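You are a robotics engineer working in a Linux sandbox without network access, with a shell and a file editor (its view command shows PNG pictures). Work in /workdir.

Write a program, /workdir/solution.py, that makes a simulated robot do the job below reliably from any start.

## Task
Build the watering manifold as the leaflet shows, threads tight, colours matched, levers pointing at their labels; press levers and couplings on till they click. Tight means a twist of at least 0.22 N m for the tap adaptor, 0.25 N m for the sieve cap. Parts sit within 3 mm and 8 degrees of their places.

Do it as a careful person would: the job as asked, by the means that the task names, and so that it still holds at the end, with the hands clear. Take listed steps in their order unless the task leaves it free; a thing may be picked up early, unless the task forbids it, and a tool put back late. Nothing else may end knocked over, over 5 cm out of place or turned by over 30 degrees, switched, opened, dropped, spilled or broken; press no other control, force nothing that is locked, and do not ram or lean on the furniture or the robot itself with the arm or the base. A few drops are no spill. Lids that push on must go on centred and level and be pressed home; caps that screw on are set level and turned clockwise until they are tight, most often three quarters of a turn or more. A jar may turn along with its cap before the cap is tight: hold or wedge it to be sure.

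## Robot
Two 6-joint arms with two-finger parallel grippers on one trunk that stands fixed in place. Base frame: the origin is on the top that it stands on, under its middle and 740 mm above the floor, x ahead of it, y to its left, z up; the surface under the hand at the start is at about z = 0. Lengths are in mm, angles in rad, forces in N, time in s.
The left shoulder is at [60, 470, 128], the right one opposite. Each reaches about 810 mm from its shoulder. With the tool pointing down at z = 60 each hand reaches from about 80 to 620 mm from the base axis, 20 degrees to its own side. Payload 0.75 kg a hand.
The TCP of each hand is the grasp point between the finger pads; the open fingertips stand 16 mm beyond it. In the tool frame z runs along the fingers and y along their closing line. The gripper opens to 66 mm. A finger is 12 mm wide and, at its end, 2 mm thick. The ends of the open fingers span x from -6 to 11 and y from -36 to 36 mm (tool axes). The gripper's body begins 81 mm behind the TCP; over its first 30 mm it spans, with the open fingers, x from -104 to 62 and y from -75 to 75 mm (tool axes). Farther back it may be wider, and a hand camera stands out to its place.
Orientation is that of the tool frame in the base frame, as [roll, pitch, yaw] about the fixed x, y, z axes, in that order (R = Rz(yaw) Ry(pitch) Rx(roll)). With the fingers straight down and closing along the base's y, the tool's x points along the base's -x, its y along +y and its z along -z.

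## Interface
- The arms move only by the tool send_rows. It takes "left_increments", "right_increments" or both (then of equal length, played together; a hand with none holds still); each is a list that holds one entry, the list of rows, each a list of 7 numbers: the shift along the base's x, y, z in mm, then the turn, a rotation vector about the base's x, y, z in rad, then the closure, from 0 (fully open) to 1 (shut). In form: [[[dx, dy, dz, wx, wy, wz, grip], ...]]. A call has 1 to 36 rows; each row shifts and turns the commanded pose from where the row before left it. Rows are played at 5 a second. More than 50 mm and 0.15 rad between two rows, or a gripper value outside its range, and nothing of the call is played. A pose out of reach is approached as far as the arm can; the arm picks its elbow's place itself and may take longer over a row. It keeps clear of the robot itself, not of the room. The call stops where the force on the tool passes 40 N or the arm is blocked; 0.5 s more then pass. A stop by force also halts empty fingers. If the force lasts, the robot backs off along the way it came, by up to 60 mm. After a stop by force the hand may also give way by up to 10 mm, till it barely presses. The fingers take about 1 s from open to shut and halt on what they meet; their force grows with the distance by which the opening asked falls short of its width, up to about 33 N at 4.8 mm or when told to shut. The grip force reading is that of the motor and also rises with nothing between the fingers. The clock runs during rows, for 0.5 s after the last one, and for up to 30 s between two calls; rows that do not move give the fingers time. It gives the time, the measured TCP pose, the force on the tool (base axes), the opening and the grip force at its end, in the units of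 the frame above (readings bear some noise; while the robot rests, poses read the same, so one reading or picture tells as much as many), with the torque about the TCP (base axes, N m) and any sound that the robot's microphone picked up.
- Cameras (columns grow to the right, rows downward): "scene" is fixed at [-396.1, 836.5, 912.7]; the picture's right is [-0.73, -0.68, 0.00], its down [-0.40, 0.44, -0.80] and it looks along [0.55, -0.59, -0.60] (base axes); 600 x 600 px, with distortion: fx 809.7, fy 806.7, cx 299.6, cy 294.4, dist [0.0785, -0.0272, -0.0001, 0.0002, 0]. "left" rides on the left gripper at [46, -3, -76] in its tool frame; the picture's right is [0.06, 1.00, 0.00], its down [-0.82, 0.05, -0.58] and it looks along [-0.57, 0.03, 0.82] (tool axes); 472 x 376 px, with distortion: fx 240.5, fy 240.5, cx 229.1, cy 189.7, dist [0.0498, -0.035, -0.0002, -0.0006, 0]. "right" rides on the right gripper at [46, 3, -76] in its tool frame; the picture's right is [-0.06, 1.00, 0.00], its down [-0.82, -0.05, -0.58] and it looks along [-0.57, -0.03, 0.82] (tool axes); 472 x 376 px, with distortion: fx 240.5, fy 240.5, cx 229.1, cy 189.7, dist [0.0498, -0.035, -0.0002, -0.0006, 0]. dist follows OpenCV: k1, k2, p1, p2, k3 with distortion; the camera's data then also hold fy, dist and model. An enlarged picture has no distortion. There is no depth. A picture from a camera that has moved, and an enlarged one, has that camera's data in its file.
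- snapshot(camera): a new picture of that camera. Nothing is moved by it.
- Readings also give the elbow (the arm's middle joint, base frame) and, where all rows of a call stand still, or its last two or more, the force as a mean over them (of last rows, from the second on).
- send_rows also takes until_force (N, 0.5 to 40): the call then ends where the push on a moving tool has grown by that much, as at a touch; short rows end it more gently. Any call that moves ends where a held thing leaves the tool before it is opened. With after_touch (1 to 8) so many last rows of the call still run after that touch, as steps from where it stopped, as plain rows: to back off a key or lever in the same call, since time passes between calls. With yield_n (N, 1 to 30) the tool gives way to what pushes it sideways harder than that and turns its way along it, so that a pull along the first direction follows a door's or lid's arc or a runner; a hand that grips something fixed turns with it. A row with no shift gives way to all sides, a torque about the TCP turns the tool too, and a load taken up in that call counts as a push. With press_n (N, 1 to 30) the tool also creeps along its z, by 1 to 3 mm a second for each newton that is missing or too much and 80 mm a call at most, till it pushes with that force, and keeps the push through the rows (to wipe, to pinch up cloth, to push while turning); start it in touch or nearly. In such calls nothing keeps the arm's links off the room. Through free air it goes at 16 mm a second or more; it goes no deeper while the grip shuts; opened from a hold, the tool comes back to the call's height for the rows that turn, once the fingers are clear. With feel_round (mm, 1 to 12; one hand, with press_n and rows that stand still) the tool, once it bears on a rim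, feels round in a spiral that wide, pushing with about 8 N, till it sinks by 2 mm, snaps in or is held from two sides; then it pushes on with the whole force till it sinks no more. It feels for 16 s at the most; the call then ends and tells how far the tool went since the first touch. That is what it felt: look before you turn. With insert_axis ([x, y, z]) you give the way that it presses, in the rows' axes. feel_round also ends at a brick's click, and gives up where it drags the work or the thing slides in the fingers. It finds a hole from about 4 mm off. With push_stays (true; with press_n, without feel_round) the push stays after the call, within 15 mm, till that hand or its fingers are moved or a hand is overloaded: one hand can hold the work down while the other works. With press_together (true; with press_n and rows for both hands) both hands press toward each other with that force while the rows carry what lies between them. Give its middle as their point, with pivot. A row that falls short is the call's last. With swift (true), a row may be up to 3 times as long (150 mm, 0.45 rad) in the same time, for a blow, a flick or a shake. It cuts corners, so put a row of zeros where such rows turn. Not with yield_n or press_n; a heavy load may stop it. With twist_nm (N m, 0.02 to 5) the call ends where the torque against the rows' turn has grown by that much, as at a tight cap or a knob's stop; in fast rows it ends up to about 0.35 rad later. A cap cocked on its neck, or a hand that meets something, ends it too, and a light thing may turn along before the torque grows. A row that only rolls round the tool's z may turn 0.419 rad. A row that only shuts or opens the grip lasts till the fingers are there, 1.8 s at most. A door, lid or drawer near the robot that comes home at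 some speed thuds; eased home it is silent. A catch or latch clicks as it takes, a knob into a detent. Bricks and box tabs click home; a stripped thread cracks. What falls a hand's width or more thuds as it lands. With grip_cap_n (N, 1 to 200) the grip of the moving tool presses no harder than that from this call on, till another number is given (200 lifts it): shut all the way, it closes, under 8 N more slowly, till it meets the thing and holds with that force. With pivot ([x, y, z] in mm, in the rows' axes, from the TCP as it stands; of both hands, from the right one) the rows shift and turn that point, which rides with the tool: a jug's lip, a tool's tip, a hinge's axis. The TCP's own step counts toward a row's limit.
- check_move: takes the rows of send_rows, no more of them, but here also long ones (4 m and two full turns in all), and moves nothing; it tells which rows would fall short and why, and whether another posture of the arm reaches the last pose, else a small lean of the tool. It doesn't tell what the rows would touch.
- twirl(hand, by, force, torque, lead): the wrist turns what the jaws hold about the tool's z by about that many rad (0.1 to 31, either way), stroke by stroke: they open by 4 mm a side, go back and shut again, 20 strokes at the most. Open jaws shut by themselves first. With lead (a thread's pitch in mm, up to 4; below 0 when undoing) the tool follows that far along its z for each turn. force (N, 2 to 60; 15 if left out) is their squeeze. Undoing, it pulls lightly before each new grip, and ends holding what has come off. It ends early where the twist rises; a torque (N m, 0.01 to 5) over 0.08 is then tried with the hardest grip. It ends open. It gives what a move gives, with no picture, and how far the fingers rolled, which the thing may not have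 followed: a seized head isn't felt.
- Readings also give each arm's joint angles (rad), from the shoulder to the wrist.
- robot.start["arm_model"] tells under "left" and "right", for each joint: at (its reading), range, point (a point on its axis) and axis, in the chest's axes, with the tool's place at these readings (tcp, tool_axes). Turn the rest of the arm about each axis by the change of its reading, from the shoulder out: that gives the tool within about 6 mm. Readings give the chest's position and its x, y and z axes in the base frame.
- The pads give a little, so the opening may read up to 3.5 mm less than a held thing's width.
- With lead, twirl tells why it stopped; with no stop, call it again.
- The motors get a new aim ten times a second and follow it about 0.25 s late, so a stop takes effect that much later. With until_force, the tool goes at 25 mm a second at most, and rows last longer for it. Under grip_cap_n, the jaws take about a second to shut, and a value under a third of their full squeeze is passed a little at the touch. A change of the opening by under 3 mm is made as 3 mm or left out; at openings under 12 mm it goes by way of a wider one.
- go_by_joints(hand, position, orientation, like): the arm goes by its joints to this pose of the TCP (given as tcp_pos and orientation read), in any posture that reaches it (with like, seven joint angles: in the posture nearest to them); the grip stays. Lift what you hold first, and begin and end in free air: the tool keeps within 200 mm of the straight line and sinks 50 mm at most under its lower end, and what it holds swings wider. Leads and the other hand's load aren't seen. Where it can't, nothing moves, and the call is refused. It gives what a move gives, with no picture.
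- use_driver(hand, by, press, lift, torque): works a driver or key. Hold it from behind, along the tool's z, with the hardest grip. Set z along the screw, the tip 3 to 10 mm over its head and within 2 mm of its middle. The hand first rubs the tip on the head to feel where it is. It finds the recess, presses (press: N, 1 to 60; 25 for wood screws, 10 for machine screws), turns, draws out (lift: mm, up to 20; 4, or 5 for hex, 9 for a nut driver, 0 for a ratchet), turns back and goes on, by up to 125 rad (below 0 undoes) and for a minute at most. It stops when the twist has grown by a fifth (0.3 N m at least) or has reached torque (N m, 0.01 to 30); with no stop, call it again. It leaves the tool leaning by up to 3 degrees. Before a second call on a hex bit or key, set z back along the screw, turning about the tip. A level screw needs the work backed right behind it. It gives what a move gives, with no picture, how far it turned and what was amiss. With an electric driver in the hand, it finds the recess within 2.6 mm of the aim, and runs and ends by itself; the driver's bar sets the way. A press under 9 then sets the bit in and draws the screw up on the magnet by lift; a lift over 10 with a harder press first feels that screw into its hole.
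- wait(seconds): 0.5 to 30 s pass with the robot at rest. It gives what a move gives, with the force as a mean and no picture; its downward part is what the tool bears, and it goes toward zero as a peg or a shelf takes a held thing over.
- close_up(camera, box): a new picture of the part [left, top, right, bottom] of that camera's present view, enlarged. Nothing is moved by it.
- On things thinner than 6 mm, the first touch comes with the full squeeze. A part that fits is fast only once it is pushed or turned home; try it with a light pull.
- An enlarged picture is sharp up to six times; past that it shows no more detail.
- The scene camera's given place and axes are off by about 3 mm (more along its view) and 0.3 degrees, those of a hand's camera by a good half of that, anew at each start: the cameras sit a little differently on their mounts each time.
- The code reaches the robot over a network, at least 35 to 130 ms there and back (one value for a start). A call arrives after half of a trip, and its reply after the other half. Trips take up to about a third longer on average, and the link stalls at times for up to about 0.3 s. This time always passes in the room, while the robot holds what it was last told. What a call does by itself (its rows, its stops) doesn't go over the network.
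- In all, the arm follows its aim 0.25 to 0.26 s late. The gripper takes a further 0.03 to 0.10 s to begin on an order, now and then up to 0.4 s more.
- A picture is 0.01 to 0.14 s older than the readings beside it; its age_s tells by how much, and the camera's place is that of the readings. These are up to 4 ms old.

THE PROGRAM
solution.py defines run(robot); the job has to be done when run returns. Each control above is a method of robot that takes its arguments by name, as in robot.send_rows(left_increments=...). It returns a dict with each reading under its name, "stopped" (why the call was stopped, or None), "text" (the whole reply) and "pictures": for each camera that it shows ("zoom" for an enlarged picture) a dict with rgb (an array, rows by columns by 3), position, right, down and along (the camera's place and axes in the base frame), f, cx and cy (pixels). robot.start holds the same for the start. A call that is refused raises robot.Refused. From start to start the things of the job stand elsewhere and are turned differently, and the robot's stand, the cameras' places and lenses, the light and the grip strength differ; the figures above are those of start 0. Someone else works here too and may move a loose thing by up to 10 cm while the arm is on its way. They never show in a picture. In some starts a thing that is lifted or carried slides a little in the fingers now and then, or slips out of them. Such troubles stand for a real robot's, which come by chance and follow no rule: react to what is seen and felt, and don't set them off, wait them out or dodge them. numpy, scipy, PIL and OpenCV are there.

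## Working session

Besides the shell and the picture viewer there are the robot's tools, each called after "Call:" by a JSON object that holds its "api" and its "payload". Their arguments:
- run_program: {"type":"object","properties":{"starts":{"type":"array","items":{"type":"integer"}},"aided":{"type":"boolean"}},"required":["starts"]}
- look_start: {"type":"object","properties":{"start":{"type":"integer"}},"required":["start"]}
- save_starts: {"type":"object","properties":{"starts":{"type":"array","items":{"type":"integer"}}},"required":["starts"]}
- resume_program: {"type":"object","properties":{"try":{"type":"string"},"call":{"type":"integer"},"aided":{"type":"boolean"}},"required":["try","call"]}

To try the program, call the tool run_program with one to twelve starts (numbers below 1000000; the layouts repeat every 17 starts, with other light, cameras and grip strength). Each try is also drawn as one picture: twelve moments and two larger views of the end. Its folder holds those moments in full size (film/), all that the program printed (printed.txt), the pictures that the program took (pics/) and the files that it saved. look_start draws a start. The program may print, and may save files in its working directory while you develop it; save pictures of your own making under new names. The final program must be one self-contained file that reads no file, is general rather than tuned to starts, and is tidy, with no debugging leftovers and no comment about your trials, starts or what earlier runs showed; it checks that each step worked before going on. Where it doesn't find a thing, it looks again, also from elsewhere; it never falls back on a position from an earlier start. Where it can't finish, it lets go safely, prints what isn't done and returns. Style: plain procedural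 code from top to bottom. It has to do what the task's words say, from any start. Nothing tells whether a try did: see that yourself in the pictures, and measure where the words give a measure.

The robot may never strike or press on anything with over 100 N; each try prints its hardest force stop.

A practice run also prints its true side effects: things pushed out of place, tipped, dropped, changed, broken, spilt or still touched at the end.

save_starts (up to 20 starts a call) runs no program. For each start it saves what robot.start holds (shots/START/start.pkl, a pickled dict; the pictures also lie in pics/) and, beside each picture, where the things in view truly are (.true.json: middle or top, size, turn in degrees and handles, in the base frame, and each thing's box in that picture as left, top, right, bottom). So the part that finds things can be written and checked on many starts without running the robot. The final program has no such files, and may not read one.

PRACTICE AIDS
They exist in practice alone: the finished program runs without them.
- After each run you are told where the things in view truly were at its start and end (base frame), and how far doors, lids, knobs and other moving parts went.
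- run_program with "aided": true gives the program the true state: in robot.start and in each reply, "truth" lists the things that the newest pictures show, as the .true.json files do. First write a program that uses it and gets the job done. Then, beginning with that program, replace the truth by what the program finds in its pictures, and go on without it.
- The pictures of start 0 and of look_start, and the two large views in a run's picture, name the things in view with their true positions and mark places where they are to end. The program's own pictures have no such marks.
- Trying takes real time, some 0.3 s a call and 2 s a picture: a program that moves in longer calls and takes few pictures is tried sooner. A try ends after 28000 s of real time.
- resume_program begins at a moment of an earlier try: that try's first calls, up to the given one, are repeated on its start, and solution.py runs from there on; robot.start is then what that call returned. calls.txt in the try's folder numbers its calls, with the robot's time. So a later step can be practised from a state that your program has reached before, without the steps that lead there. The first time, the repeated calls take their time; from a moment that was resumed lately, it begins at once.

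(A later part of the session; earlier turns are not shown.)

```bash
cd /workdir && cat src/a_head.py src/b_shapes.py src/c_vision.py
```

```text
"""Builds the watering manifold of the leaflet: sieve, cap, valves, adaptors, levers, couplings.

Lengths are in mm and angles in rad. A pose is a 4 x 4 matrix in the base frame. Everything is found
by fitting simple solid models to the pictures; the board also serves to calibrate the two arms.
"""
import re
from itertools import islice, product
from types import SimpleNamespace

import cv2
import numpy as np
from scipy.optimize import least_squares
from scipy.spatial import ConvexHull
from scipy.spatial.distance import cdist
from scipy.spatial.transform import Rotation

HANDS = ("left", "right")
SIDE = {"left": 1, "right": -1}
OTHER = {"left": "right", "right": "left"}
COLOURS = ("red", "yellow", "blue", "orange")
X, Y, Z = np.eye(3)
DOWN = np.diag([-1.0, 1.0, -1.0])


# ---------------------------------------------------------------- poses

def turn(vector):
    return cv2.Rodrigues(np.asarray(vector, float))[0]


def turn_of(matrix):
    return Rotation.from_matrix(matrix[:3, :3]).as_rotvec()


def pose(place=(0, 0, 0), axes=np.eye(3)):
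    matrix = np.eye(4)
    matrix[:3, :3], matrix[:3, 3] = axes, place
    return matrix


def inverse(matrix):
    return pose(-matrix[:3, :3].T @ matrix[:3, 3], matrix[:3, :3].T)


def apply(matrix, points):
    return np.asarray(points, float) @ matrix[:3, :3].T + matrix[:3, 3]


def shifted(matrix, shift):
    return pose(matrix[:3, 3] + shift, matrix[:3, :3])


def heading(vector):
    return np.arctan2(vector[1], vector[0])


def length(vector):
    return float(np.linalg.norm(vector))


def unit(vectors):
    return vectors / np.maximum(np.linalg.norm(vectors, axis=-1, keepdims=True), 1e-9)


def wrapped(angle):
    return (angle + np.pi) % (2 * np.pi) - np.pi


def solid(colour, points):
    """A convex body: its corners, and its faces as planes."""
    points = np.array(points, float)
    planes = np.unique(ConvexHull(points).equations.round(4), axis=0)
    middle = (points.min(0) + points.max(0)) / 2
    return {"colour": colour, "points": points, "planes": planes, "middle": middle,
            "radius": np.linalg.norm(points - middle, axis=1).max()}


def turned(colour, profile, x=0.0, y=0.0, sides=40):
    """A round body about z from (height, radius) pairs."""
    angles = np.arange(sides) * 2 * np.pi / sides
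    return solid(colour, [(x + r * np.cos(a), y + r * np.sin(a), z) for z, r in profile for a in angles])


def block(colour, low, high, rounding=0.0):
    """A box, with its edges rounded."""
    low, high = np.array(low) + rounding, np.array(high) - rounding
    arc = unit(np.array([(i, j, 3 - i - j) for i in range(4) for j in range(4 - i)], float)) if rounding else np.zeros((1, 3))
    signs = [np.array((i, j, k)) for i in (-1, 1) for j in (-1, 1) for k in (-1, 1)]
    return solid(colour, np.vstack([np.where(s > 0, high, low) + rounding * s * arc for s in signs]))



# ---------------------------------------------------------------- what the things look like

# Hue range (degrees) and strength ramp of the coloured materials; brightness range of the neutral ones.
HUES = {"red": (-28, 20, 0.45, 0.65), "orange": (-67, -30, 0.55, 0.75), "yellow": (-102, -70, 0.62, 0.85),
        "blue": (110, 165, 0.25, 0.45), "green": (-170, -112, 0.12, 0.3), "brass": (-95, -50, 0.25, 0.5),
        "clay": (-50, -15, 0.5, 0.65)}
SHADES = {"white": (0.95, 9), "grey": (0.3, 2.2), "black": (0, 0.8), "plain": (0, 9)}

# The board's frame lies on the table under the middle of the four outlets, with y toward the sieve.
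OUTLET_Y = dict(zip(COLOURS, (97.5, 32.5, -32.5, -97.5)))
SOCKET_Y, STEM_X, LABEL_X = 177.5, -65.0, -105.0
PLATE_TOP, DISC_TOP, STEM_TOP, NECK_TOP, SOCKET_TOP = 14.0, 35.6, 46.0, 66.3, 83.3


def board_solids():
    solids = [block("board", (-114.8, -137.1, 2), (39, 221.7, PLATE_TOP)),
              block("green", (-19.4, -122.2, 13.2), (19.4, 201.2, 49.8), 7.5),
              block("unknown", (-19.4, -122.2, PLATE_TOP), (19.4, 201.2, 19)),
              turned("unknown", [(PLATE_TOP, 22), (21, 22)], 0, SOCKET_Y, 16),
              turned("green", [(PLATE_TOP, 21.1), (SOCKET_TOP, 22.4)], 0, SOCKET_Y),
              turned("bore", [(SOCKET_TOP, 16.2), (SOCKET_TOP + 0.05, 16.2)], 0, SOCKET_Y),
              block("unknown", (-13, 200, 18), (13, 236, 44), 7)]
    for colour, y in OUTLET_Y.items():
        stem = [(DISC_TOP, 3.3), (STEM_TOP - 1, 3.3), (STEM_TOP, 2.3)]
        solids += [block(colour, (LABEL_X - 8, y - 28, PLATE_TOP), (LABEL_X + 8, y + 28, PLATE_TOP + 0.1)),
                   turned("green", [(43, 13.4), (NECK_TOP, 13.4)], 0, y),
                   turned("bore", [(NECK_TOP, 8.43), (NECK_TOP + 0.05, 8.43)], 0, y),
                   block("green", (STEM_X, y - 9.7, 12.7), (0, y + 9.7, 33), 8.8),
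                   turned("green", [(PLATE_TOP, 13.6), (DISC_TOP, 13.6)], STEM_X, y),
                   solid("brass", [(STEM_X + i * r, y + j * r, z) for z, r in stem for i in (-1, 1) for j in (-1, 1)])]
    return solids + [turned("grey", [(PLATE_TOP, 3.85), (PLATE_TOP + 0.6, 3.85)], x, y, 16)
                     for x in (29.4, -79.8) for y in (212.3, -128.7)]


def part_solids(kind, colour):
    """A part as it sits on the manifold, with the origin in the middle of its underside."""
    if kind == "sieve":
        return [turned("black", [(0, 14.3), (1.2, 15.5), (5.3, 15.5)]), turned("mesh", [(5.3, 14.8), (40.7, 14.8)]),
                turned("black", [(40.7, 15.5), (44.8, 15.5), (46.2, 14.1)])]
    if kind == "cap":
        return [turned("black", [(0, 27.2), (24.3, 27.2), (26.7, 24.8)])]
    if kind == "valve":
        return [turned("black", [(0, 7), (0.8, 7.8), (14, 7.8)]), turned("white", [(14, 10.45), (22.1, 10.45), (23, 9.55)]),
                turned("black", [(23, 4.8), (23.2, 4.8)])]
    if kind == "adaptor":
        return [turned("grey", [(0, 18.75), (22.2, 18.75), (23, 18)]), turned("grey", [(23, 7.7), (41, 7.7), (43.1, 5.6)]),
                turned("black", [(43.1, 3.8), (43.2, 3.8)])]
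    if kind == "lever":
        return [block(colour, (-10, -10, 0), (10, 10, 16), 1.3), block(colour, (-36, -6, 0.3), (-8, 6, 16.2), 3)]
    return [turned(colour, [(0, 14.5), (0.6, 15.1), (21.5, 15.1), (22.1, 14.5)]),
            turned(colour, [(22.1, 12), (34.9, 12), (36.1, 10.8)]), turned("black", [(36.1, 5.3), (45, 5.55), (50, 4.3)])]


def finger_solids(opening):
    """The fingers as they hide things from the hand's camera, in the tool's frame."""
    sections = [(17, -7, 7.5, 3.5), (-70, -22, 26, 35)]
    return [solid("unknown", [(x, side * (opening / 2 + y), z) for z, back, front, thick in sections
                              for x in (back, front) for y in (-1, thick)]) for side in (-1, 1)]


def hand_balls(opening):
    """Balls, (x, y, z, radius) each, that cover the fingers, their rail, the cameras and the wrist, in the tool's frame."""
    balls = []
    for back in (1, 5, 10, 16, 24, 34, 46, 61, 78):
        radius, flare = min(1 + 0.215 * back, 14), min(back, 61)
        balls += [(x, side * (opening / 2 + radius), 16 - back, 1.1 * radius) for side in (-1, 1)
                  for x in np.linspace(-6 - 0.41 * flare + radius, 6 + 0.27 * flare - radius, 3)]
    balls += [(x, y, -88, 18) for x in (-14, 10) for y in np.linspace(-60, 60, 7)] + [(47, 0, -85, 17)]
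    balls += [(x, y, z, 18) for x, z in ((-99, -110), (-80, -120), (-58, -126)) for y in (-12, 12)]
    return np.array(balls + [(-10, 0, z, 38) for z in (-120, -150, -180, -200)])


BOARD = board_solids()
LEAFLET = [solid("unknown", [(x, y, z) for x, z in ((0, 0), (148, 264), (200, 0)) for y in (-211, 211)])]
POT = [turned("unknown", [(0, 54), (137, 79)], sides=16)]
TRAY = [solid("unknown", [(i * x, j * y, z) for x, y, z in ((146, 96, 0), (156, 105, 52)) for i in (-1, 1) for j in (-1, 1)])]
POST = [turned("unknown", [(0, 58), (125, 58)], sides=16), turned("unknown", [(125, 40), (400, 40)], -35, sides=8)]
ARM_FOOT = [turned("unknown", [(0, 108), (12, 108)], -10, sides=16), turned("unknown", [(0, 70), (150, 60)], sides=16)]
# The robot keeps its hands out of this space round each arm's foot.
KEEP_OUT = [turned("unknown", [(0, 120), (90, 120)], sides=24)]

# Spots by which the large things are recognised: a colour, 1 if they have it or -1 if they lack it, and the spots.
BOARD_MARKS = [("green", 1, [(0, y, 50) for y in range(-110, 160, 12)]),
               ("green", 1, [(x, y, 34) for x in (-70, -55, -40) for y in OUTLET_Y.values()]),
               *((colour, 1, [(LABEL_X, y + step, PLATE_TOP) for step in range(-24, 25, 8)]) for colour, y in OUTLET_Y.items())]
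LEAFLET_MARKS = [("white", sign, [(0.49 * up, y, max(0.87 * up, 0)) for up, y in [(7 * sign, y) for y in range(-200, 201, 20)]
                                  + [(up, side * (210 - 7 * sign)) for up in range(10, 200, 20) for side in (-1, 1)]])
                 for sign in (1, -1)]
TRAY_MARKS = [("green", sign, [(x * (150 - 9 * sign), y * (100 - 9 * sign), 50) for x in np.linspace(-1, 1, 13)
                               for y in np.linspace(-1, 1, 9) if 1 in (abs(x), abs(y))]) for sign in (1, -1)]
POT_MARKS = [("clay", 1, [(r * np.cos(a), r * np.sin(a), z) for z, r in ((15, 48), (70, 60), (130, 72))
                          for a in np.arange(12) * np.pi / 6])]

# ---------------------------------------------------------------- pictures

def make_view(picture, level=110.0):
    """A picture without distortion, with the camera's pose and the colour measures of its pixels."""
    rgb = picture["rgb"].astype(np.float32)
    logs = np.log(cv2.GaussianBlur(rgb, (0, 0), 1.0) + 4)
    warm, cool = logs[..., 0] - logs[..., 1], logs[..., 2] - logs[..., 1]
    light = np.exp(logs).mean(2)
    wood = (warm > 0.13) & (warm < 0.36) & (cool > -0.33) & (cool < -0.13) & (light > 45)
    if wood.mean() > 0.12:
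        level = float(np.median(light[wood]))
        warm -= np.clip(np.median(warm[wood]) - 0.23, -0.07, 0.07)
        cool -= np.clip(np.median(cool[wood]) + 0.24, -0.07, 0.07)
    axes = np.array([picture["right"], picture["down"], picture["along"]]).T
    return {"rgb": rgb, "level": level, "light": light / level, "warm": warm, "cool": cool, "maps": {},
            "camera": pose(picture["position"], Rotation.from_matrix(axes).as_matrix()),
            "f": picture["f"], "centre": np.array([picture["cx"], picture["cy"]]),
            "size": np.array(rgb.shape[1::-1])}


def ramp(values, zero, one):
    return np.clip((values - zero) / (one - zero), 0, 1)


def likeness(view, colour):
    """How much each pixel looks like a material, from 0 to 1."""
    if colour not in view["maps"]:
        warm, cool, light = view["warm"], view["cool"], view["light"]
        strength, hue = np.hypot(warm, cool), np.degrees(np.arctan2(cool, warm))
        if colour in HUES:
            low, high, weak, strong = HUES[colour]
            result = ramp(hue, low - 5, low + 3) * ramp(hue, high + 5, high - 3) * ramp(strength, weak, strong)
        elif colour in SHADES:
            low, high = SHADES[colour]
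            result = np.maximum(ramp(0.7 * (warm - cool), 0.28, 0.17) * ramp(strength, 0.42, 0.28),
                                ramp(light, 0.36, 0.24) * ramp(strength, 0.7, 0.5))
            result *= ramp(light, 0.8 * low - 0.01, 1.15 * low) * ramp(light, 1.25 * high, 0.9 * high)
        elif colour == "mesh":
            result = ramp(light, 0.35, 0.55) * ramp(strength, 0.55, 0.4)
        elif colour == "bore":
            result = ramp(warm, 0.05, -0.1) * ramp(np.log(light), np.log(0.9), np.log(0.2))
        elif colour == "board":
            result = ramp(cool, -0.3, -0.4) * ramp(cool, -0.8, -0.65) * ramp(warm, 0.03, 0.13) * ramp(warm, 0.48, 0.38)
        else:
            result = ramp(0.7 * (warm - cool), 0.14, 0.25) * ramp(strength, 0.6, 0.48) * ramp(warm, 0.02, 0.1)
        view["maps"][colour] = result.astype(np.float32)
    return view["maps"][colour]


def project(view, points):
    local = apply(inverse(view["camera"]), points)
    return local[..., :2] / np.maximum(local[..., 2:], 1.0) * view["f"] + view["centre"]


def rays(view, pixels):
    flat = (np.asarray(pixels, float) - view["centre"]) / view["f"]
    return unit(np.concatenate([flat, np.ones_like(flat[..., :1])], -1)) @ view["camera"][:3, :3].T


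def on_plane(view, pixels, height):
    eye, ways = view["camera"][:3, 3], rays(view, pixels)
    return eye + ways * ((height - eye[2]) / np.minimum(ways[..., 2:], -1e-3))


def sample(image, pixels):
    pixels = np.asarray(pixels, np.float32).reshape(len(pixels), -1, 2)
    return cv2.remap(image, pixels[..., 0], pixels[..., 1], cv2.INTER_LINEAR, borderMode=cv2.BORDER_REPLICATE)


def cast(view, pixels, bodies):
    """The first solid of the bodies, (solids, pose) each, behind each pixel: its number (or -1) and distance."""
    ways = rays(view, pixels)
    first, depth, number = np.full(len(ways), -1), np.full(len(ways), 1e6), -1
    for solids, place in bodies:
        eye, local = apply(inverse(place), view["camera"][:3, 3]), ways @ place[:3, :3]
        for part in solids:
            number += 1
            toward = part["middle"] - eye
            near = np.flatnonzero(toward @ toward - np.maximum(local @ toward, 0) ** 2 < part["radius"] ** 2)
            if len(near):
                normals = part["planes"][:, :3]
                slopes = local[near] @ normals.T
                steps = -(normals @ eye + part["planes"][:, 3]) / np.where(abs(slopes) < 1e-9, 1e-9, slopes)
                enter = np.where(slopes <= -1e-9, steps, 0).max(1)
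                hit = (enter < np.where(slopes > -1e-9, steps, 1e6).min(1)) & (enter < depth[near])
                first[near[hit]], depth[near[hit]] = number, enter[hit]
    return first, depth


def outline(view, solids, place, others, spacing=6.0):
    """Points on those outlines of a body's solids that should show as a change of colour."""
    points, normals, owners = [], [], []
    eye, ahead = view["camera"][:3, 3], view["camera"][:3, 2]
    for number, part in enumerate(solids):
        corners = apply(place, part["points"])
        corners = corners[(corners - eye) @ ahead > 12]
        if part["colour"] in ("unknown", "mesh") or len(corners) < 4:
            continue
        flat = project(view, corners)
        if (flat.max(0) < 0).any() or (flat.min(0) > view["size"]).any():
            continue
        ring = cv2.convexHull(flat.astype(np.float32), returnPoints=False)[:, 0]
        ring = np.append(ring, ring[0])
        sides = np.diff(flat[ring], axis=0)
        along = np.append(0, np.cumsum(np.linalg.norm(sides, axis=1)))
        count = int(np.clip(along[-1] / spacing, 8, 160))
        where = np.interp((np.arange(count) + 0.5) * along[-1] / count, along, np.arange(len(ring)))
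        side = np.minimum(where.astype(int), len(sides) - 1)
        share = (where - side)[:, None]
        points.append(corners[ring[side]] * (1 - share) + corners[ring[side + 1]] * share)
        normals.append(unit(sides[side] @ [[0, -1], [1, 0]]))
        owners.append(np.full(count, number))
    if not points:
        return np.zeros((0, 3)), np.zeros((0, 2)), np.zeros(0, str), np.zeros(0, int)
    points, normals, owners = np.vstack(points), np.vstack(normals), np.concatenate(owners)
    pixels = project(view, points)
    keep = ((pixels > 5) & (pixels < view["size"] - 6)).all(1)
    points, normals, owners, pixels = points[keep], normals[keep], owners[keep], pixels[keep]
    bodies = [(solids, place)] + list(others)
    colours = np.array([part["colour"] for body in bodies for part in body[0]] + ["wood"])
    first, depth = cast(view, np.vstack([pixels + step * normals for step in (-0.7, -2.5, 0.7, 3.0)]), bodies)
    first, depth = first.reshape(4, -1), depth.reshape(4, -1)
    own = colours[owners]
    keep = (first[0] == owners) & (colours[first[1]] == own)
    for outside in (2, 3):
        keep &= (colours[first[outside]] != own) & (colours[first[outside]] != "unknown")
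    keep &= depth[2] > np.linalg.norm(points - eye, axis=1) - 2.5
    return points[keep], normals[keep], own[keep], owners[keep]


def edge_scores(view, pixels, normals, colours, offsets, gap=2.0):
    """How plainly each outline point's colour ends there, with the point moved by each of its offsets."""
    scores = np.zeros(offsets.shape[:2], np.float32)
    for colour in np.unique(colours):
        rows = colours == colour
        image = likeness(view, colour)
        if gap > 2:
            image = cv2.GaussianBlur(image, (0, 0), gap / 2)
        spots, step = pixels[rows, None] + offsets[rows], gap * normals[rows, None]
        scores[rows] = (sample(image, spots - step) - sample(image, spots + step)) * (2.0 if colour == "bore" else 1.0)
    return scores


def best_shift(view, points, normals, colours, reach, finest=1.0):
    """The shift of an outline in the picture that suits it best, and how well it then suits."""
    pixels, shift, score = project(view, points), np.zeros(2), 0.0
    while True:
        step = max(reach / 8, finest)
        grid = shift + step * np.mgrid[-8:9, -8:9].reshape(2, -1).T
        scores = edge_scores(view, pixels, normals, colours, np.broadcast_to(grid, (len(pixels), len(grid), 2)),
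                             max(2.0, step)).mean(0)
        shift, score = grid[scores.argmax()], scores.max()
        if step == finest:
            return shift, score
        reach = 1.5 * step


def find_edges(view, pixels, normals, colours, reach):
    """How far outward each outline point lies from the picture's edge, and whether it has one."""
    steps = np.arange(-reach, reach + 0.1, 0.5)
    scores = edge_scores(view, pixels, normals, colours, normals[:, None] * steps[None, :, None])
    scores = cv2.blur(scores, (3, 1))
    best = (scores * (1 - 0.35 * (steps / reach) ** 2)).argmax(1)
    offsets, strength = steps[best], scores[np.arange(len(best)), best]
    across = np.arange(-3.5, 3.6, 0.5)
    for _ in range(2):
        line = pixels[:, None] + normals[:, None] * (offsets[:, None] + across)[..., None]
        profile = sum(sample(view["rgb"], line + k * (normals @ [[0, 1], [-1, 0]])[:, None]) for k in (-2, -1, 0, 1, 2)) / 5
        inside, outside = profile[:, :3].mean(1), profile[:, -3:].mean(1)
        change = inside - outside
        share = ((profile[:, 3:-3] - outside[:, None]) * change[:, None]).sum(2) / ((change ** 2).sum(1)[:, None] + 1)
        offsets = offsets + np.clip(np.clip(share, -0.2, 1.2).sum(1) * 0.5 - 2.25, -1.5, 1.5)
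    return offsets, (strength > 0.25) & (np.linalg.norm(change, axis=1) > 9)


def fit(view, solids, start, others, spread, about=None, reach=6.0):
    """Moves a body from its expected pose till its outline lies on the picture's edges.

    spread tells how far it may shift along and turn about the axes of the pose `about`, and reach how far
    off it may be in the picture. Returns the pose, the share of the outline that was met, and what the
    picture tells of the six freedoms (an information matrix).
    """
    about = start if about is None else about
    spread, state = np.maximum(spread, 1e-5), np.zeros(6)
    place, share, information = start, 0.0, np.zeros((6, 6))
    for span in [reach] * (reach > 6) + [wide for wide in (14.0, 9.0) if wide < reach] + [6.0, 4.0, 3.0, 2.0]:
        whole = span == reach > 6
        points, normals, colours, _ = outline(view, solids, place, others)
        if len(points) < 12:
            return place, 0.0, np.zeros((6, 6))
        pixels, local = project(view, points), apply(inverse(place), points)
        if whole:
            offsets, found = normals @ best_shift(view, points, normals, colours, span)[0], np.ones(len(points), bool)
        else:
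            offsets, found = find_edges(view, pixels, normals, colours, span)
        goal = (pixels * normals).sum(1) + offsets
        for _ in range(5):
            def misses(values):
                moved = about @ pose(values[:3], turn(values[3:])) @ inverse(about) @ start
                return (project(view, apply(moved, local)) * normals).sum(1) - goal
            miss = misses(state)
            slopes = np.array([misses(state + step) - miss for step in np.eye(6) * 1e-4]).T / 1e-4
            weights = found / (1 + (miss / (span / 3.5)) ** 2) ** 2 * 3 / min(span, 12) ** 2
            information = slopes.T @ (slopes * weights[:, None])
            state = state - np.linalg.solve(information + np.diag(spread ** -2.0),
                                            slopes.T @ (weights * miss) + state / spread ** 2)
        place = about @ pose(state[:3], turn(state[3:])) @ inverse(about) @ start
        share = float((found & (abs(misses(state)) < 1.5)).mean())
    return place, share, information
```

```bash
cd /workdir && cat src/d_arms.py
```

```text
# ---------------------------------------------------------------- the arms

JOINT_AXES = (Z, Y, Y, Z, Y, Z)
LINKS = np.array([(0, 0, 0), (60, 0, 300), (0, 0, 0), (0, 0, 300), (0, 0, 0), (0, 0, 200)], float)
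LOWEST = np.array([-2.6, -1.6, 0.4, -2.0, 0.35, -2.85])
HIGHEST = np.array([2.6, 1.17, 2.85, 2.0, 2.15, 2.85])
# How far each joint's aim must lead it before it moves, how far it droops, and its stiffness (N mm a rad).
FRICTION = np.array([2.0, 11.0, 5.5, 1.5, 1.5, 1.5]) * 1e-3
DROOP = np.array([0, -16, -8, 0, 0, 0]) * 1e-3
STIFFNESS = np.array([43, 265, 227, 10, 37, 10]) * 1e3
# An upward force reading (N) that the joints' friction alone doesn't give.
TOUCH = 6.5


class Trouble(Exception):
    """A step did not go as it should."""


def make_arm(robot, hand):
    chest = pose(robot.start["chest position"], np.transpose(robot.start["chest axes"]))
    arm = SimpleNamespace(hand=hand, shoulder=apply(chest, robot.start["arm_model"][hand]["point"][1]),
                          errors=np.zeros(13), slack=np.zeros(6), opening=66.0, load=None)
    read(arm, robot.start)
    arm.first_reading, arm.keep_out = arm.reading, (KEEP_OUT, pose(arm.shoulder * [1, 1, 0]))
    arm.aim = arm.parking = pose(arm.shoulder * [1, 1, 0] + [250, 0, 280], DOWN)
    read(arm, robot.go_by_joints(hand=hand, position=arm.aim[:3, 3].tolist(), orientation=[np.pi, 0, np.pi]))
    return arm


def read(arm, reply):
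    arm.reading = pose(reply[arm.hand + "_tcp_pos"],
                       Rotation.from_euler("xyz", reply[arm.hand + "_orientation"]).as_matrix())
    arm.joints = angles(arm, arm.reading)
    arm.width = reply[arm.hand + "_grip_width"]
    arm.push, arm.twist = reply[arm.hand + "_ft_force"][2], reply[arm.hand + "_moment"][2]


def links(arm, joints):
    """The tool's pose at these joint angles, and how each joint shifts the tool."""
    place, points, axes = pose(arm.shoulder), [], []
    for angle, axis, link in zip(joints, JOINT_AXES, LINKS):
        points.append(place[:3, 3])
        axes.append(place[:3, :3] @ axis)
        place = place @ pose(axes=turn(axis * angle)) @ pose(link)
    return place, np.cross(axes, place[:3, 3] - points)


def tool_pose(arm, joints=None, errors=None):
    """Where the tool truly is: errors holds the joints' offsets, the camera's on its mount, and the height's."""
    joints, errors = arm.joints if joints is None else joints, arm.errors if errors is None else errors
    return shifted(links(arm, joints + errors[:6])[0], errors[12] * Z)


def mount(errors):
    return pose(errors[6:9], turn(errors[9:12]))


def angles(arm, tool):
    """The joint angles for a pose of the tool, with the elbow up."""
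    wrist = apply(tool, -LINKS[5]) - arm.shoulder
    upper, lower, crook = length(LINKS[1]), length(LINKS[3]), np.arctan2(LINKS[1, 0], LINKS[1, 2])
    bend = np.arccos(np.clip((wrist @ wrist - upper ** 2 - lower ** 2) / (2 * upper * lower), -1, 1))
    slope = np.arctan2(length(wrist[:2]), wrist[2]) - np.arctan2(lower * np.sin(bend), upper + lower * np.cos(bend))
    rest = turn(-Y * (slope + bend)) @ turn(-Z * heading(wrist)) @ tool[:3, :3]
    return np.array([heading(wrist), slope - crook, bend + crook, heading(rest[:, 2]),
                     np.arccos(np.clip(rest[2, 2], -1, 1)), np.arctan2(rest[2, 1], -rest[2, 0])])


def joints_for(arm, tool):
    """The joint readings at which the tool truly has this pose."""
    return angles(arm, shifted(tool, -arm.errors[12] * Z)) - arm.errors[:6]


def reachable(arm, tool, margin=0.0):
    joints = joints_for(arm, tool)
    return bool(((joints > LOWEST + margin) & (joints < HIGHEST - margin)).all())


def send(job, arm, aims, touching):
    """Leads the motors' aim through these joint angles, a row for each."""
    rows, marks, last = [], [], arm.joints + arm.slack
    droop = angles(arm, arm.aim) - last
    for aim in aims:
        here, arm.aim = arm.aim, links(arm, aim + droop)[0]
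        step = np.append(arm.aim[:3, 3] - here[:3, 3], turn_of(arm.aim[:3, :3] @ here[:3, :3].T))
        count = int(max(length(step[:3]) / 48, length(step[3:]) / 0.145)) + 1
        rows += [(step / count).tolist() + [float(1 - arm.opening / 66)]] * count
        marks += list(np.linspace(last, aim, count + 1)[1:])
        last = aim
    for first in range(0, len(rows), 36):
        reply = job.robot.send_rows(**{arm.hand + "_increments": [rows[first:first + 36]]})
        read(arm, reply)
        for sound in re.findall("snap|click|pop", str(reply.get("heard"))):
            job.clicked = sound != "pop"
        if reply["stopped"] or "out of reach" in reply["text"]:
            arm.aim, arm.slack = links(arm, arm.joints + DROOP)[0], np.zeros(6)
            raise Trouble(f"the {arm.hand} arm stopped: {reply['stopped'] or 'out of reach'}")
        lead = marks[min(first + 36, len(rows)) - 1] - arm.joints
        arm.slack = lead if touching or arm.push > TOUCH else np.clip(lead, -FRICTION, FRICTION)


def follow(job, arm, path, touching=False):
    """Moves the tool through these poses, each joint's aim leading it by what its friction takes."""
    joints, slack, aims = arm.joints, np.clip(arm.slack, -FRICTION, FRICTION), []
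    for tool in path:
        change = joints_for(arm, tool) - joints
        moving = abs(change) > 6e-4
        joints, slack = joints + change * moving, np.where(moving, np.sign(change) * FRICTION, slack)
        aims.append(joints + slack)
    send(job, arm, aims, touching)


def blend(first, second, share):
    axes = turn(share * turn_of(second[:3, :3] @ first[:3, :3].T)) @ first[:3, :3]
    return pose(first[:3, 3] + share * (second[:3, 3] - first[:3, 3]), axes)


def paced(corners, pace):
    """Poses along straight legs through the corners, starting and ending gently, at most pace mm apart."""
    legs = [max(length(b[:3, 3] - a[:3, 3]) / pace, length(turn_of(b[:3, :3] @ a[:3, :3].T)) / 0.12, 1e-6)
            for a, b in zip(corners, corners[1:])]
    count = int(sum(legs) + 2.2)
    speeds = np.minimum(np.minimum(np.arange(count) + 1, count - np.arange(count)) / 3, 1) * np.ones(count)
    places = np.interp(np.cumsum(speeds) / speeds.sum() * sum(legs), np.append(0, np.cumsum(legs)), range(len(corners)))
    starts = np.minimum(places.astype(int), len(legs) - 1)
    return [blend(corners[i], corners[i + 1], place - i) for i, place in zip(starts, places)]


def move(job, arm, goal, pace=20.0, touching=False):
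    follow(job, arm, paced([tool_pose(arm), goal], pace), touching)


def creep(job, arm, goal, touching=False):
    """A small step toward a pose. The big joints stick, so the wrist makes up for their least changes."""
    goal = blend(tool_pose(arm), goal, 0.75)
    change = joints_for(arm, goal) - arm.joints
    change[:3] *= abs(change[:3]) > 0.002
    rest = goal[:3, 3] - tool_pose(arm, arm.joints + change)[:3, 3]
    change[3:5] += np.linalg.lstsq(links(arm, arm.joints)[1][3:5].T, rest, rcond=None)[0]
    follow(job, arm, [tool_pose(arm, arm.joints + change)] * 2, touching)


def settle(job, arm, goal):
    """Brings the tool to a pose in free air, and corrects what it misses that by."""
    move(job, arm, goal)
    for _ in range(4):
        miss = apply(inverse(tool_pose(arm)), goal[:3, 3])
        if length(miss[:2]) < 1.0 and abs(miss[2]) < 1.5 or arm.push > TOUCH:
            return
        creep(job, arm, goal)


def bearing(arm, tool, force):
    """The motors' aim with which the tool, held up at this pose, pushes down with this force."""
    joints = joints_for(arm, tool)
    give = links(arm, joints)[1] @ (-force * Z) / STIFFNESS
    return joints + give + np.clip(give * 4, -FRICTION, FRICTION)


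def ease_off(job, arm):
    """Takes the push and the twist off what the tool touches, without ever pulling on it."""
    leads = np.linspace(arm.slack, np.clip(arm.slack, -FRICTION / 2, FRICTION / 2), 4)[1:]
    send(job, arm, arm.joints + leads, True)


def set_opening(job, arm, opening, touching=False):
    arm.opening = float(np.clip(opening, 0, 66))
    send(job, arm, [arm.joints + arm.slack], touching)


def gap(balls, bodies, limit=40.0):
    """How far these balls keep from the bodies, (solids, pose) each; below 0 where they reach into one."""
    for solids, place in bodies:
        local, sizes = apply(inverse(place), balls[:, :3]), balls[:, 3]
        middles, radii = np.array([part["middle"] for part in solids]), np.array([part["radius"] for part in solids])
        near = cdist(middles, local) < radii[:, None] + sizes + max(limit, 0)
        for number in np.flatnonzero(near.any(1)):
            planes, rows = solids[number]["planes"], near[number]
            limit = min(limit, ((local[rows] @ planes[:, :3].T + planes[:, 3]).max(1) - sizes[rows]).min())
    return limit


def swept(balls, tools):
    """Balls that ride with the tool, at all these poses of it."""
    return np.vstack([np.column_stack([apply(tool, balls[:, :3]), balls[:, 3]]) for tool in tools])


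def bodies_of(job, *without):
    """All that stands on the table, but for these parts and those in the hands."""
    skipped = list(without) + [arm.load for arm in job.arms.values()]
    parts = [(part.solids, part.place) for part in job.parts if not any(part is other for other in skipped)]
    return parts + list(job.fixtures.values())


def raised(arm, tool, height, way=Z):
    """The pose that lies this far along a way from the tool's, or as far as the arm's reach allows."""
    return next((up for up in (shifted(tool, way * step) for step in np.arange(height, 0, -5)) if reachable(arm, up)), tool)


def swing(arm, start, goal, height, radius):
    """The corners of a way that rises to a height, draws in to a radius about the shoulder and swings over."""
    ends = []
    for end in (start, goal):
        out = (end[:3, 3] - arm.shoulder) * [1, 1, 0]
        rise = max(height - end[2, 3], 0)
        ends.append((raised(arm, end, rise), shifted(end, rise * Z - unit(out) * max(length(out) - radius, 0))))
    joints = [joints_for(arm, inner) for _, inner in ends]
    polar = [np.array([heading(out), length(out[:2]), out[2]]) for out in (inner[:3, 3] - arm.shoulder for _, inner in ends)]
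    arc = []
    for share in np.linspace(0, 1, int(max(abs(joints[1] - joints[0]) / [0.12, 0.25, 0.25, 0.4, 0.4, 0.4])) + 2):
        angle, out, up = polar[0] + share * (polar[1] - polar[0])
        axes = tool_pose(arm, joints[0] + share * (joints[1] - joints[0]))[:3, :3]
        arc.append(pose(arm.shoulder + [out * np.cos(angle), out * np.sin(angle), up], axes))
    return [start, ends[0][0]] + arc + [ends[1][0], goal]


def travel(job, arm, goal):
    """Takes the hand, with what it holds, to a pose by the lowest and most direct way that is clear."""
    balls, bodies, start = hand_balls(max(arm.width, arm.opening)), bodies_of(job) + [arm.keep_out], tool_pose(arm)
    if arm.load:
        corners = apply(arm.load.in_hand, corners_of(arm.load.solids)[::7])
        balls = np.vstack([balls, np.column_stack([corners, np.ones(len(corners))])])
    enough = min(25, gap(swept(balls, [start, goal]), bodies) - 2)
    best, best_gap = None, -np.inf
    for height, radius in [(h, r) for h in (110, 150, 190, 230) for r in (900, 480, 400, 320)] + [(320, 400)]:
        corners = swing(arm, start, goal, height, radius)
        if all(reachable(arm, corner, -0.1) for corner in corners[2:]):
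            room = gap(swept(balls, paced(corners, 18)), bodies, 25)
            if room > best_gap:
                best, best_gap = corners, room
            if room >= enough:
                break
    if best is None or best_gap < min(0, enough):
        raise Trouble(f"no clear way for the {arm.hand} arm")
    follow(job, arm, paced(best, 36))


def park(job, arm):
    if length(arm.parking[:3, 3] - tool_pose(arm)[:3, 3]) > 40:
        travel(job, arm, arm.parking)


def take_turn(job, hand):
    """The arm that is to work next, with the other one out of its way."""
    park(job, job.arms[OTHER[hand]])
    return job.arms[hand]
```

```bash
cd /workdir && cat src/e_find.py
```

```text
# ---------------------------------------------------------------- finding the board and calibrating the arms

# Views of the board for the calibration: turn about the vertical, lean about x and y, distance.
CALIBRATION_VIEWS = [(0, 0, 0, 300), (0, 0, 0, 215), (0.7, 0, 0, 220), (1.4, 0, 0, 230), (1.1, 0.3, 0.1, 240),
                     (0.2, -0.3, -0.3, 230), (-0.6, 0.25, -0.2, 230), (-1.4, 0, 0, 225), (-1.0, -0.25, 0.15, 290),
                     (-0.1, 0.1, 0.25, 230)]


def picture(job, camera, box=None):
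    """A view from a camera, placed by the calibration. Its "hand" holds what that camera's hand hides."""
    height, width = job.robot.start["pictures"][camera]["rgb"].shape[:2]
    box = [0, 0, width, height] if box is None else box
    view = make_view(job.robot.close_up(camera=camera, box=box)["pictures"]["zoom"], job.levels.get(camera, 110.0))
    view["name"], view["hand"], job.levels[camera] = camera, [], view["level"]
    if camera in job.arms:
        arm = job.arms[camera]
        view["eye"] = tool_pose(arm) @ mount(arm.errors)
        view["camera"] = view["eye"] @ inverse(arm.reading) @ view["camera"]
        view["hand"] = [(finger_solids(arm.width), tool_pose(arm))]
    return view


def zoom(job, camera, middle, radius):
    """An enlarged view of what lies within a radius of a point, or None where that is out of the camera's sight."""
    data = job.robot.start["pictures"][camera]
    lens = pose(data["position"], np.transpose([data["right"], data["down"], data["along"]]))
    if camera in job.arms:
        arm = job.arms[camera]
        lens = tool_pose(arm) @ mount(arm.errors) @ inverse(arm.first_reading) @ lens
    local, size = apply(inverse(lens), middle), np.array(data["rgb"].shape[1::-1])
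    spot = local[:2] / max(local[2], 1) * data["f"] + [data["cx"], data["cy"]]
    if local[2] < 20 or (spot < 0).any() or (spot > size).any():
        return None
    half = size / 2 * np.clip(2 * data["f"] * radius * length(local) / local[2] ** 2 / size[1], 1 / 6, 1)
    spot = np.clip(spot, half, size - half)
    return picture(job, camera, [int(round(value)) for value in (*(spot - half), *(spot + half))])


def cover(view, bodies, margin=0):
    """The pixels of a view that these bodies cover."""
    mask = np.zeros(view["size"][::-1], np.uint8)
    for solids, place in bodies:
        for part in solids:
            corners = apply(place, part["points"])
            corners = corners[apply(inverse(view["camera"]), corners)[:, 2] > 5]
            if len(corners) > 2:
                cv2.fillConvexPoly(mask, cv2.convexHull(np.clip(project(view, corners), -2e4, 2e4).astype(np.int32)), 1)
    return cv2.dilate(mask, np.ones((2 * margin + 1,) * 2, np.uint8)) > 0


def locate(views, marks, xs, ys, yaws, known=()):
    """The pose on the table at which a thing's marks suit their colours best, and how well they do."""
    grid = np.stack(np.meshgrid(xs, ys, [0.0]), -1).reshape(-1, 1, 3)
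    scores = np.zeros((len(yaws), len(grid)))
    for view in views:
        hidden = cover(view, view["hand"] + list(known))
        for colour, sign, spots in marks:
            image = np.where(hidden, 0, sign * likeness(view, colour) - 0.3 * (sign > 0))
            image = cv2.GaussianBlur(image.astype(np.float32), (0, 0), 2.0)
            image[[0, -1]], image[:, [0, -1]] = 0, 0
            for number, yaw in enumerate(yaws):
                scores[number] += sample(image, project(view, grid + np.array(spots) @ turn(Z * yaw).T)).sum(1)
    number, cell = np.unravel_index(scores.argmax(), scores.shape)
    return pose(grid[cell, 0], turn(Z * yaws[number])), scores.max() / sum(len(spots) for _, _, spots in marks)


def calibrate(job):
    """Finds the board's pose and the arms' errors that best explain all sightings of the board."""
    board = job.fixtures["board"][1]
    arm_spread = [0.02, 0.01, 0.01, 0.04, 0.03, 0.06, 2, 2, 2, 0.004, 0.004, 0.004, 3]
    spread = np.array([100, 100, 0.5] + 2 * arm_spread)

    def misses(values):
        place, result = pose((*values[:2], 0), turn(Z * values[2])), [values[3:] / spread[3:]]
        for hand, joints, seen, weight in job.sightings:
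            errors = values[3:].reshape(2, -1)[HANDS.index(hand)]
            miss = inverse(tool_pose(job.arms[hand], joints, errors) @ mount(errors)) @ place @ inverse(seen)
            result.append(weight @ np.append(miss[:3, 3], turn_of(miss)))
        return np.concatenate(result)

    first = np.concatenate([board[:2, 3], [heading(board[:3, 0])]] + [job.arms[hand].errors for hand in HANDS])
    values = least_squares(misses, first, x_scale=spread, loss="soft_l1", f_scale=3, max_nfev=6).x
    job.fixtures["board"] = (BOARD, pose((*values[:2], 0), turn(Z * values[2])))
    for hand, errors in zip(HANDS, values[3:].reshape(2, -1)):
        job.arms[hand].errors = errors


def sight_board(job, arm, view):
    """Fits the board in a hand's view and takes that into the calibration."""
    place, share = job.fixtures["board"][1], 0
    for reach in (45, 10, 6):
        place, share, information = fit(view, BOARD, place, view["hand"], [15] * 3 + [0.08] * 3, view["eye"], reach)
    if share < 0.55:
        return False
    doubt = np.linalg.inv(information + 1e-3 * np.eye(6)) + np.diag([0.2] * 3 + [0.001] * 3) ** 2
    job.sightings.append((arm.hand, arm.joints, inverse(view["eye"]) @ place, np.linalg.cholesky(np.linalg.inv(doubt)).T))
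    calibrate(job)
    return True


def find_board(job, arm):
    """Looks over the table till the board is in sight, then calibrates this arm on it from several sides."""
    side = SIDE[arm.hand]
    for x, y in ((230, 70), (230, 250), (120, 0), (330, 120), (300, 400)):
        travel(job, arm, pose((x, side * y, 280), DOWN))
        view, known = picture(job, arm.hand), job.fixtures.get("board")
        if not known:
            place, score = locate([view], BOARD_MARKS, np.arange(150, 560, 6), np.arange(-400, 400, 6), np.arange(-0.4, 0.41, 0.05))
            job.fixtures["board"] = (BOARD, place)
        if sight_board(job, arm, view):
            break
        if not known:
            del job.fixtures["board"]
    else:
        raise Trouble("the board is not to be seen")
    views = []
    for yaw, lean_x, lean_y, distance in CALIBRATION_VIEWS:
        board = job.fixtures["board"][1]
        axes = turn([lean_x, lean_y, 0]) @ turn(Z * yaw) @ DOWN
        goal = pose(apply(board, (-40, 40 + 60 * side, 30)) - axes @ (distance * unit(np.array([-0.3, 0, 1])) + [46, 0, -76]), axes)
        goal[0, 3] = min(goal[0, 3], board[0, 3] - 20)
        for _ in range(8):
            if not reachable(arm, goal, 0.1):
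                goal[1, 3] += 20 * side
        if reachable(arm, goal):
            travel(job, arm, goal)
            view = picture(job, arm.hand)
            views += [view] * sight_board(job, arm, view)
    if len(views) < 5:
        raise Trouble(f"the {arm.hand} arm could not be calibrated")
    return views[3:]


def find_bystanders(job, views):
    """The leaflet's stand and the flower pot are tall enough to be in the gripper's way."""
    board, steps = job.fixtures["board"], np.arange(-12, 13, 3)
    x, y = board[1][:2, 3]
    for name, solids, marks, xs, ys, yaws in (
            ("leaflet", LEAFLET, LEAFLET_MARKS, (x + 50, x + 330), (y - 300, y + 300), np.arange(-0.3, 0.31, 0.05)),
            ("pot", POT, POT_MARKS, (100, 640), (-850, 850), [0.0]),
            ("tray", TRAY, TRAY_MARKS, (100, 700), (-900, 900), np.arange(-0.3, 0.31, 0.1))):
        place, score = locate(views, marks, np.arange(*xs, 10), np.arange(*ys, 12), yaws, [board])
        if score > 0.1:
            yaws = heading(place[:3, 0]) + steps / 200
            job.fixtures[name] = (solids, locate(views, marks, place[0, 3] + steps, place[1, 3] + steps, yaws, [board])[0])


# ---------------------------------------------------------------- finding the parts

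COUNTS = {("sieve", "plain"): 1, ("cap", "plain"): 1, ("valve", "plain"): 4, ("adaptor", "plain"): 4,
          **{(kind, colour): 1 for kind in ("lever", "coupling") for colour in COLOURS}}
SHAPES = {key: part_solids(*key) for key in COUNTS}
# About how high a part's middle lies over what it rests on.
PART_MIDDLE = 15.0


def corners_of(solids):
    return np.vstack([part["points"] for part in solids])


def middle_of(solids, place):
    corners = corners_of(solids)
    return apply(place, (corners.min(0) + corners.max(0)) / 2)


def resting(solids, axes, spot):
    """The pose of a part with these axes that rests on the table with its middle over a spot."""
    place = pose((0, 0, -(corners_of(solids) @ axes.T)[:, 2].min()), axes)
    return shifted(place, (np.append(spot[:2], 0) - middle_of(solids, place)) * [1, 1, 0])


def postures(kind, fallen):
    """The ways in which a part may be turned as it rests on the table."""
    yaws = [turn(Z * angle) for angle in np.arange(16) * np.pi / 8]
    if kind == "lever":
        return [yaw @ turn(X * roll) for yaw in yaws for roll in ((0, np.pi / 2, -np.pi / 2, np.pi) if fallen else (0,))]
    lying = [yaw @ turn(Y * np.pi / 2) for yaw in yaws] if fallen or kind == "coupling" else []
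    return [np.eye(3)] + lying[:8 if kind == "sieve" else 16] + [turn(Y * np.pi)] * (fallen and kind != "sieve")


def levelled(kind, axes):
    """The axes nearest to these with which a part rests on a flat top."""
    up = axes[2]
    side = np.sign(up[1]) * Y if kind == "lever" else unit(up * [1, 1, 0])
    rest = side if side @ up > abs(up[2]) else np.sign(up[2]) * Z
    return axes @ turn(unit(np.cross(rest, up)) * np.arccos(min(rest @ up, 1)))


def agreement(view, solids, place, others):
    """How well the colours inside a body's outline suit it, and how much of it is in plain view."""
    flat = project(view, apply(place, corners_of(solids)))
    pixels = flat.min(0) + np.mgrid[0.02:1:0.04, 0.02:1:0.04].reshape(2, -1).T * np.ptp(flat, axis=0)
    whole = cast(view, pixels, [(solids, place)])[0]
    pixels = pixels[(whole >= 0) & ((pixels > 0) & (pixels < view["size"] - 1)).all(1)]
    first = cast(view, pixels, [(solids, place)] + others)[0]
    values = np.concatenate([sample(likeness(view, part["colour"]), pixels[first == number])[:, 0]
                             for number, part in enumerate(solids) if (first == number).any()] + [[0]])
    return values.mean(), len(values) / max((whole >= 0).sum(), 1)


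def near_to(bodies, point, distance=130):
    return [(solids, place) for solids, place in bodies if len(solids) > 3 or len(solids) == 1 or length(place[:3, 3] - point) < distance]


def match(view, solids, start, others, spread, reach, plain=0.85, about=None):
    """Fits a part from an expected pose. Returns its pose and a score from 0 to 1."""
    about = pose(middle_of(solids, start)) if about is None else about
    place, share, _ = fit(view, solids, start, others, spread, about, reach)
    if 0.2 < share < 0.75:
        place, share, _ = fit(view, solids, place, others, spread, about, 10)
    suits, visible = agreement(view, solids, place, others)
    tested = len(outline(view, solids, place, others)[0]) / max(len(outline(view, solids, place, [])[0]), 1)
    return place, share * min(suits / 0.8, 1) * min(visible / plain, tested / (0.8 * plain), 1)


def off_plate(job, spot):
    """How far a spot lies beside the board's plate; below 0 over it."""
    return gap(np.array([(*spot[:2], PLATE_TOP / 2, 0)]), [(BOARD[:1], job.fixtures["board"][1])])


def identify(job, view, spot, keys, fallen):
    """The part that best explains what a view shows at a spot: its key, pose and score. By the board it may lie askew."""
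    others = view["hand"] + near_to(bodies_of(job), spot)
    reach = 14 * view["f"] / length(spot - view["camera"][:3, 3])
    askew = fallen and off_plate(job, spot) < 25
    trials = []
    for key in keys:
        for axes in postures(key[0], fallen):
            start = shifted(resting(SHAPES[key], axes, spot), (spot[2] - PART_MIDDLE) * Z)
            start = shifted(start, (on_plane(view, project(view, spot), middle_of(SHAPES[key], start)[2]) - spot) * [1, 1, 0])
            points, normals, colours, _ = outline(view, SHAPES[key], start, others, 10.0)
            if len(points) > 15:
                trials.append((best_shift(view, points, normals, colours, reach, reach / 20)[1], key, start))
    best = [trial[1:] for trial in sorted(trials, key=lambda trial: -trial[0])[:9 if fallen else 5]]
    spreads = [[15, 15, 2.5, 0.01, 0.01, 0.3]] + [[15, 15, 8, 0.3, 0.3, 0.3]] * bool(askew)
    results = [(key, *match(view, SHAPES[key], start, others, spread, reach, 0.7 if askew else 0.85))
               for spread in spreads for key, start in best]
    return max(results, key=lambda result: result[2], default=(None, None, 0))


def scan(job, camera, fallen=False, around=None):
    """Adds the parts that a camera sees and that are not yet known, all of them or those around a point."""
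    view, tried = picture(job, camera), []
    eye = view["camera"][:3, 3]
    for colour in ("plain",) + COLOURS:
        keys = [key for key in COUNTS if key[1] == colour]
        found = True
        while found:
            found = False
            known = [(solids[1:] if fallen and solids[0] is BOARD[0] else solids, place) for solids, place in bodies_of(job)]
            mask = (likeness(view, colour) > 0.5) & ~cover(view, view["hand"] + known, 2)
            mask = cv2.morphologyEx(mask.astype(np.uint8), cv2.MORPH_OPEN, np.ones((3, 3), np.uint8))
            _, _, stats, centres = cv2.connectedComponentsWithStats(mask)
            for area, centre in zip(stats[1:, cv2.CC_STAT_AREA], centres[1:]):
                spot = on_plane(view, centre, PART_MIDDLE + PLATE_TOP)
                if not fallen or off_plate(job, spot) > 0:
                    spot = on_plane(view, centre, PART_MIDDLE)
                way = spot - eye
                size = area * (way @ view["camera"][:3, 2]) ** 3 / length(way) / view["f"] ** 2
                if not (130 < size < 6000 and -60 < spot[0] < 720 and abs(spot[1]) < 760 and way[2] < -0.5 * length(way)):
                    continue
                if any(length(spot - other) < 5 for other in tried) or around is not None and length(spot - around) > 220:
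                    continue
                tried.append(spot)
                close = zoom(job, camera, spot, 45)
                key, place, score = identify(job, close, spot, keys, fallen) if close else (None, None, 0)
                found |= bool(score > 0.55 and note_part(job, key, place, score))
    return view


def make_part(key, place, score):
    return SimpleNamespace(key=key, kind=key[0], solids=SHAPES[key], place=place, score=score)


def note_part(job, key, place, score):
    """Keeps a sighting of a part, unless it clashes with a fixed thing or with a better sighting."""
    middle = middle_of(SHAPES[key], place)
    clashing = [part for part in job.parts if length(middle_of(part.solids, part.place) - middle) < 22]
    if gap(np.append(middle, 0)[None], job.fixtures.values()) < -4 or any(part.score > score for part in clashing):
        return False
    for part in clashing:
        forget(job, part)
    job.parts.append(make_part(key, place, score))
    return True


def forget(job, part):
    job.parts = [other for other in job.parts if other is not part]


def missing(job):
    return [key for key in COUNTS if sum(part.key == key for part in job.parts) < job.needed[key]]


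def look_from(job, arm, spot, yaw, fallen, around=None):
    """Scans the table with the tool over a spot, or as near to that as the arm reaches."""
    goal = pose((*spot[:2], 270), turn(Z * yaw) @ DOWN)
    out = unit((goal[:3, 3] - arm.shoulder) * [1, 1, 0])
    for step in (0, -25, 25, -50, 50, -75, -100, -130, -160):
        if reachable(arm, shifted(goal, step * out), 0.05):
            travel(job, arm, shifted(goal, step * out))
            return [scan(job, arm.hand, fallen, around)]
    return []


# Where a hand looks from to survey its side of the table: x, y outward, and its turn outward.
SURVEY_VIEWS = [(200, 60, 0), (310, 170, 0.1), (290, 150, 1.57), (300, 380, 1.57), (400, 400, 0), (240, 200, -2.9), (330, 560, 1.57)]
FURTHER_VIEWS = [(400, 200, -0.6), (430, 330, 0.6), (330, 330, -1.57), (180, 120, -1.57), (260, 300, 2.6), (430, 540, 0),
                 (270, 560, 2.6), (280, 380, 0), (130, 250, -1.0)]


def survey(job, hand, stations, fallen=False, thorough=True):
    """Scans from all these stations or, if not thorough, till no part is missing."""
    views = []
    for x, y, yaw in stations:
        if thorough or missing(job):
            views += look_from(job, take_turn(job, hand), (x, SIDE[hand] * y), SIDE[hand] * yaw, fallen)
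    return views


def nearest_hand(job, spot):
    return min(HANDS, key=lambda hand: length(job.arms[hand].shoulder - spot))


def search_around(job, spot):
    """Looks for what is missing near the spot where it was last known: from several sides, also if it has fallen over."""
    arm = take_turn(job, nearest_hand(job, spot))
    for swerve, fallen in ((0, False), (1.6, False), (-1.6, False), (0, True), (1.2, True), (-1.2, True)):
        if missing(job):
            yaw = heading(spot - arm.shoulder) + swerve
            look_from(job, arm, spot - turn(Z * yaw) @ (70 * X), yaw, fallen, spot)


def search_everywhere(job, fallen):
    for hand in HANDS:
        survey(job, hand, FURTHER_VIEWS + SURVEY_VIEWS * fallen, fallen, False)
    if missing(job):
        for arm in job.arms.values():
            park(job, arm)
        scan(job, "scene", fallen)
```

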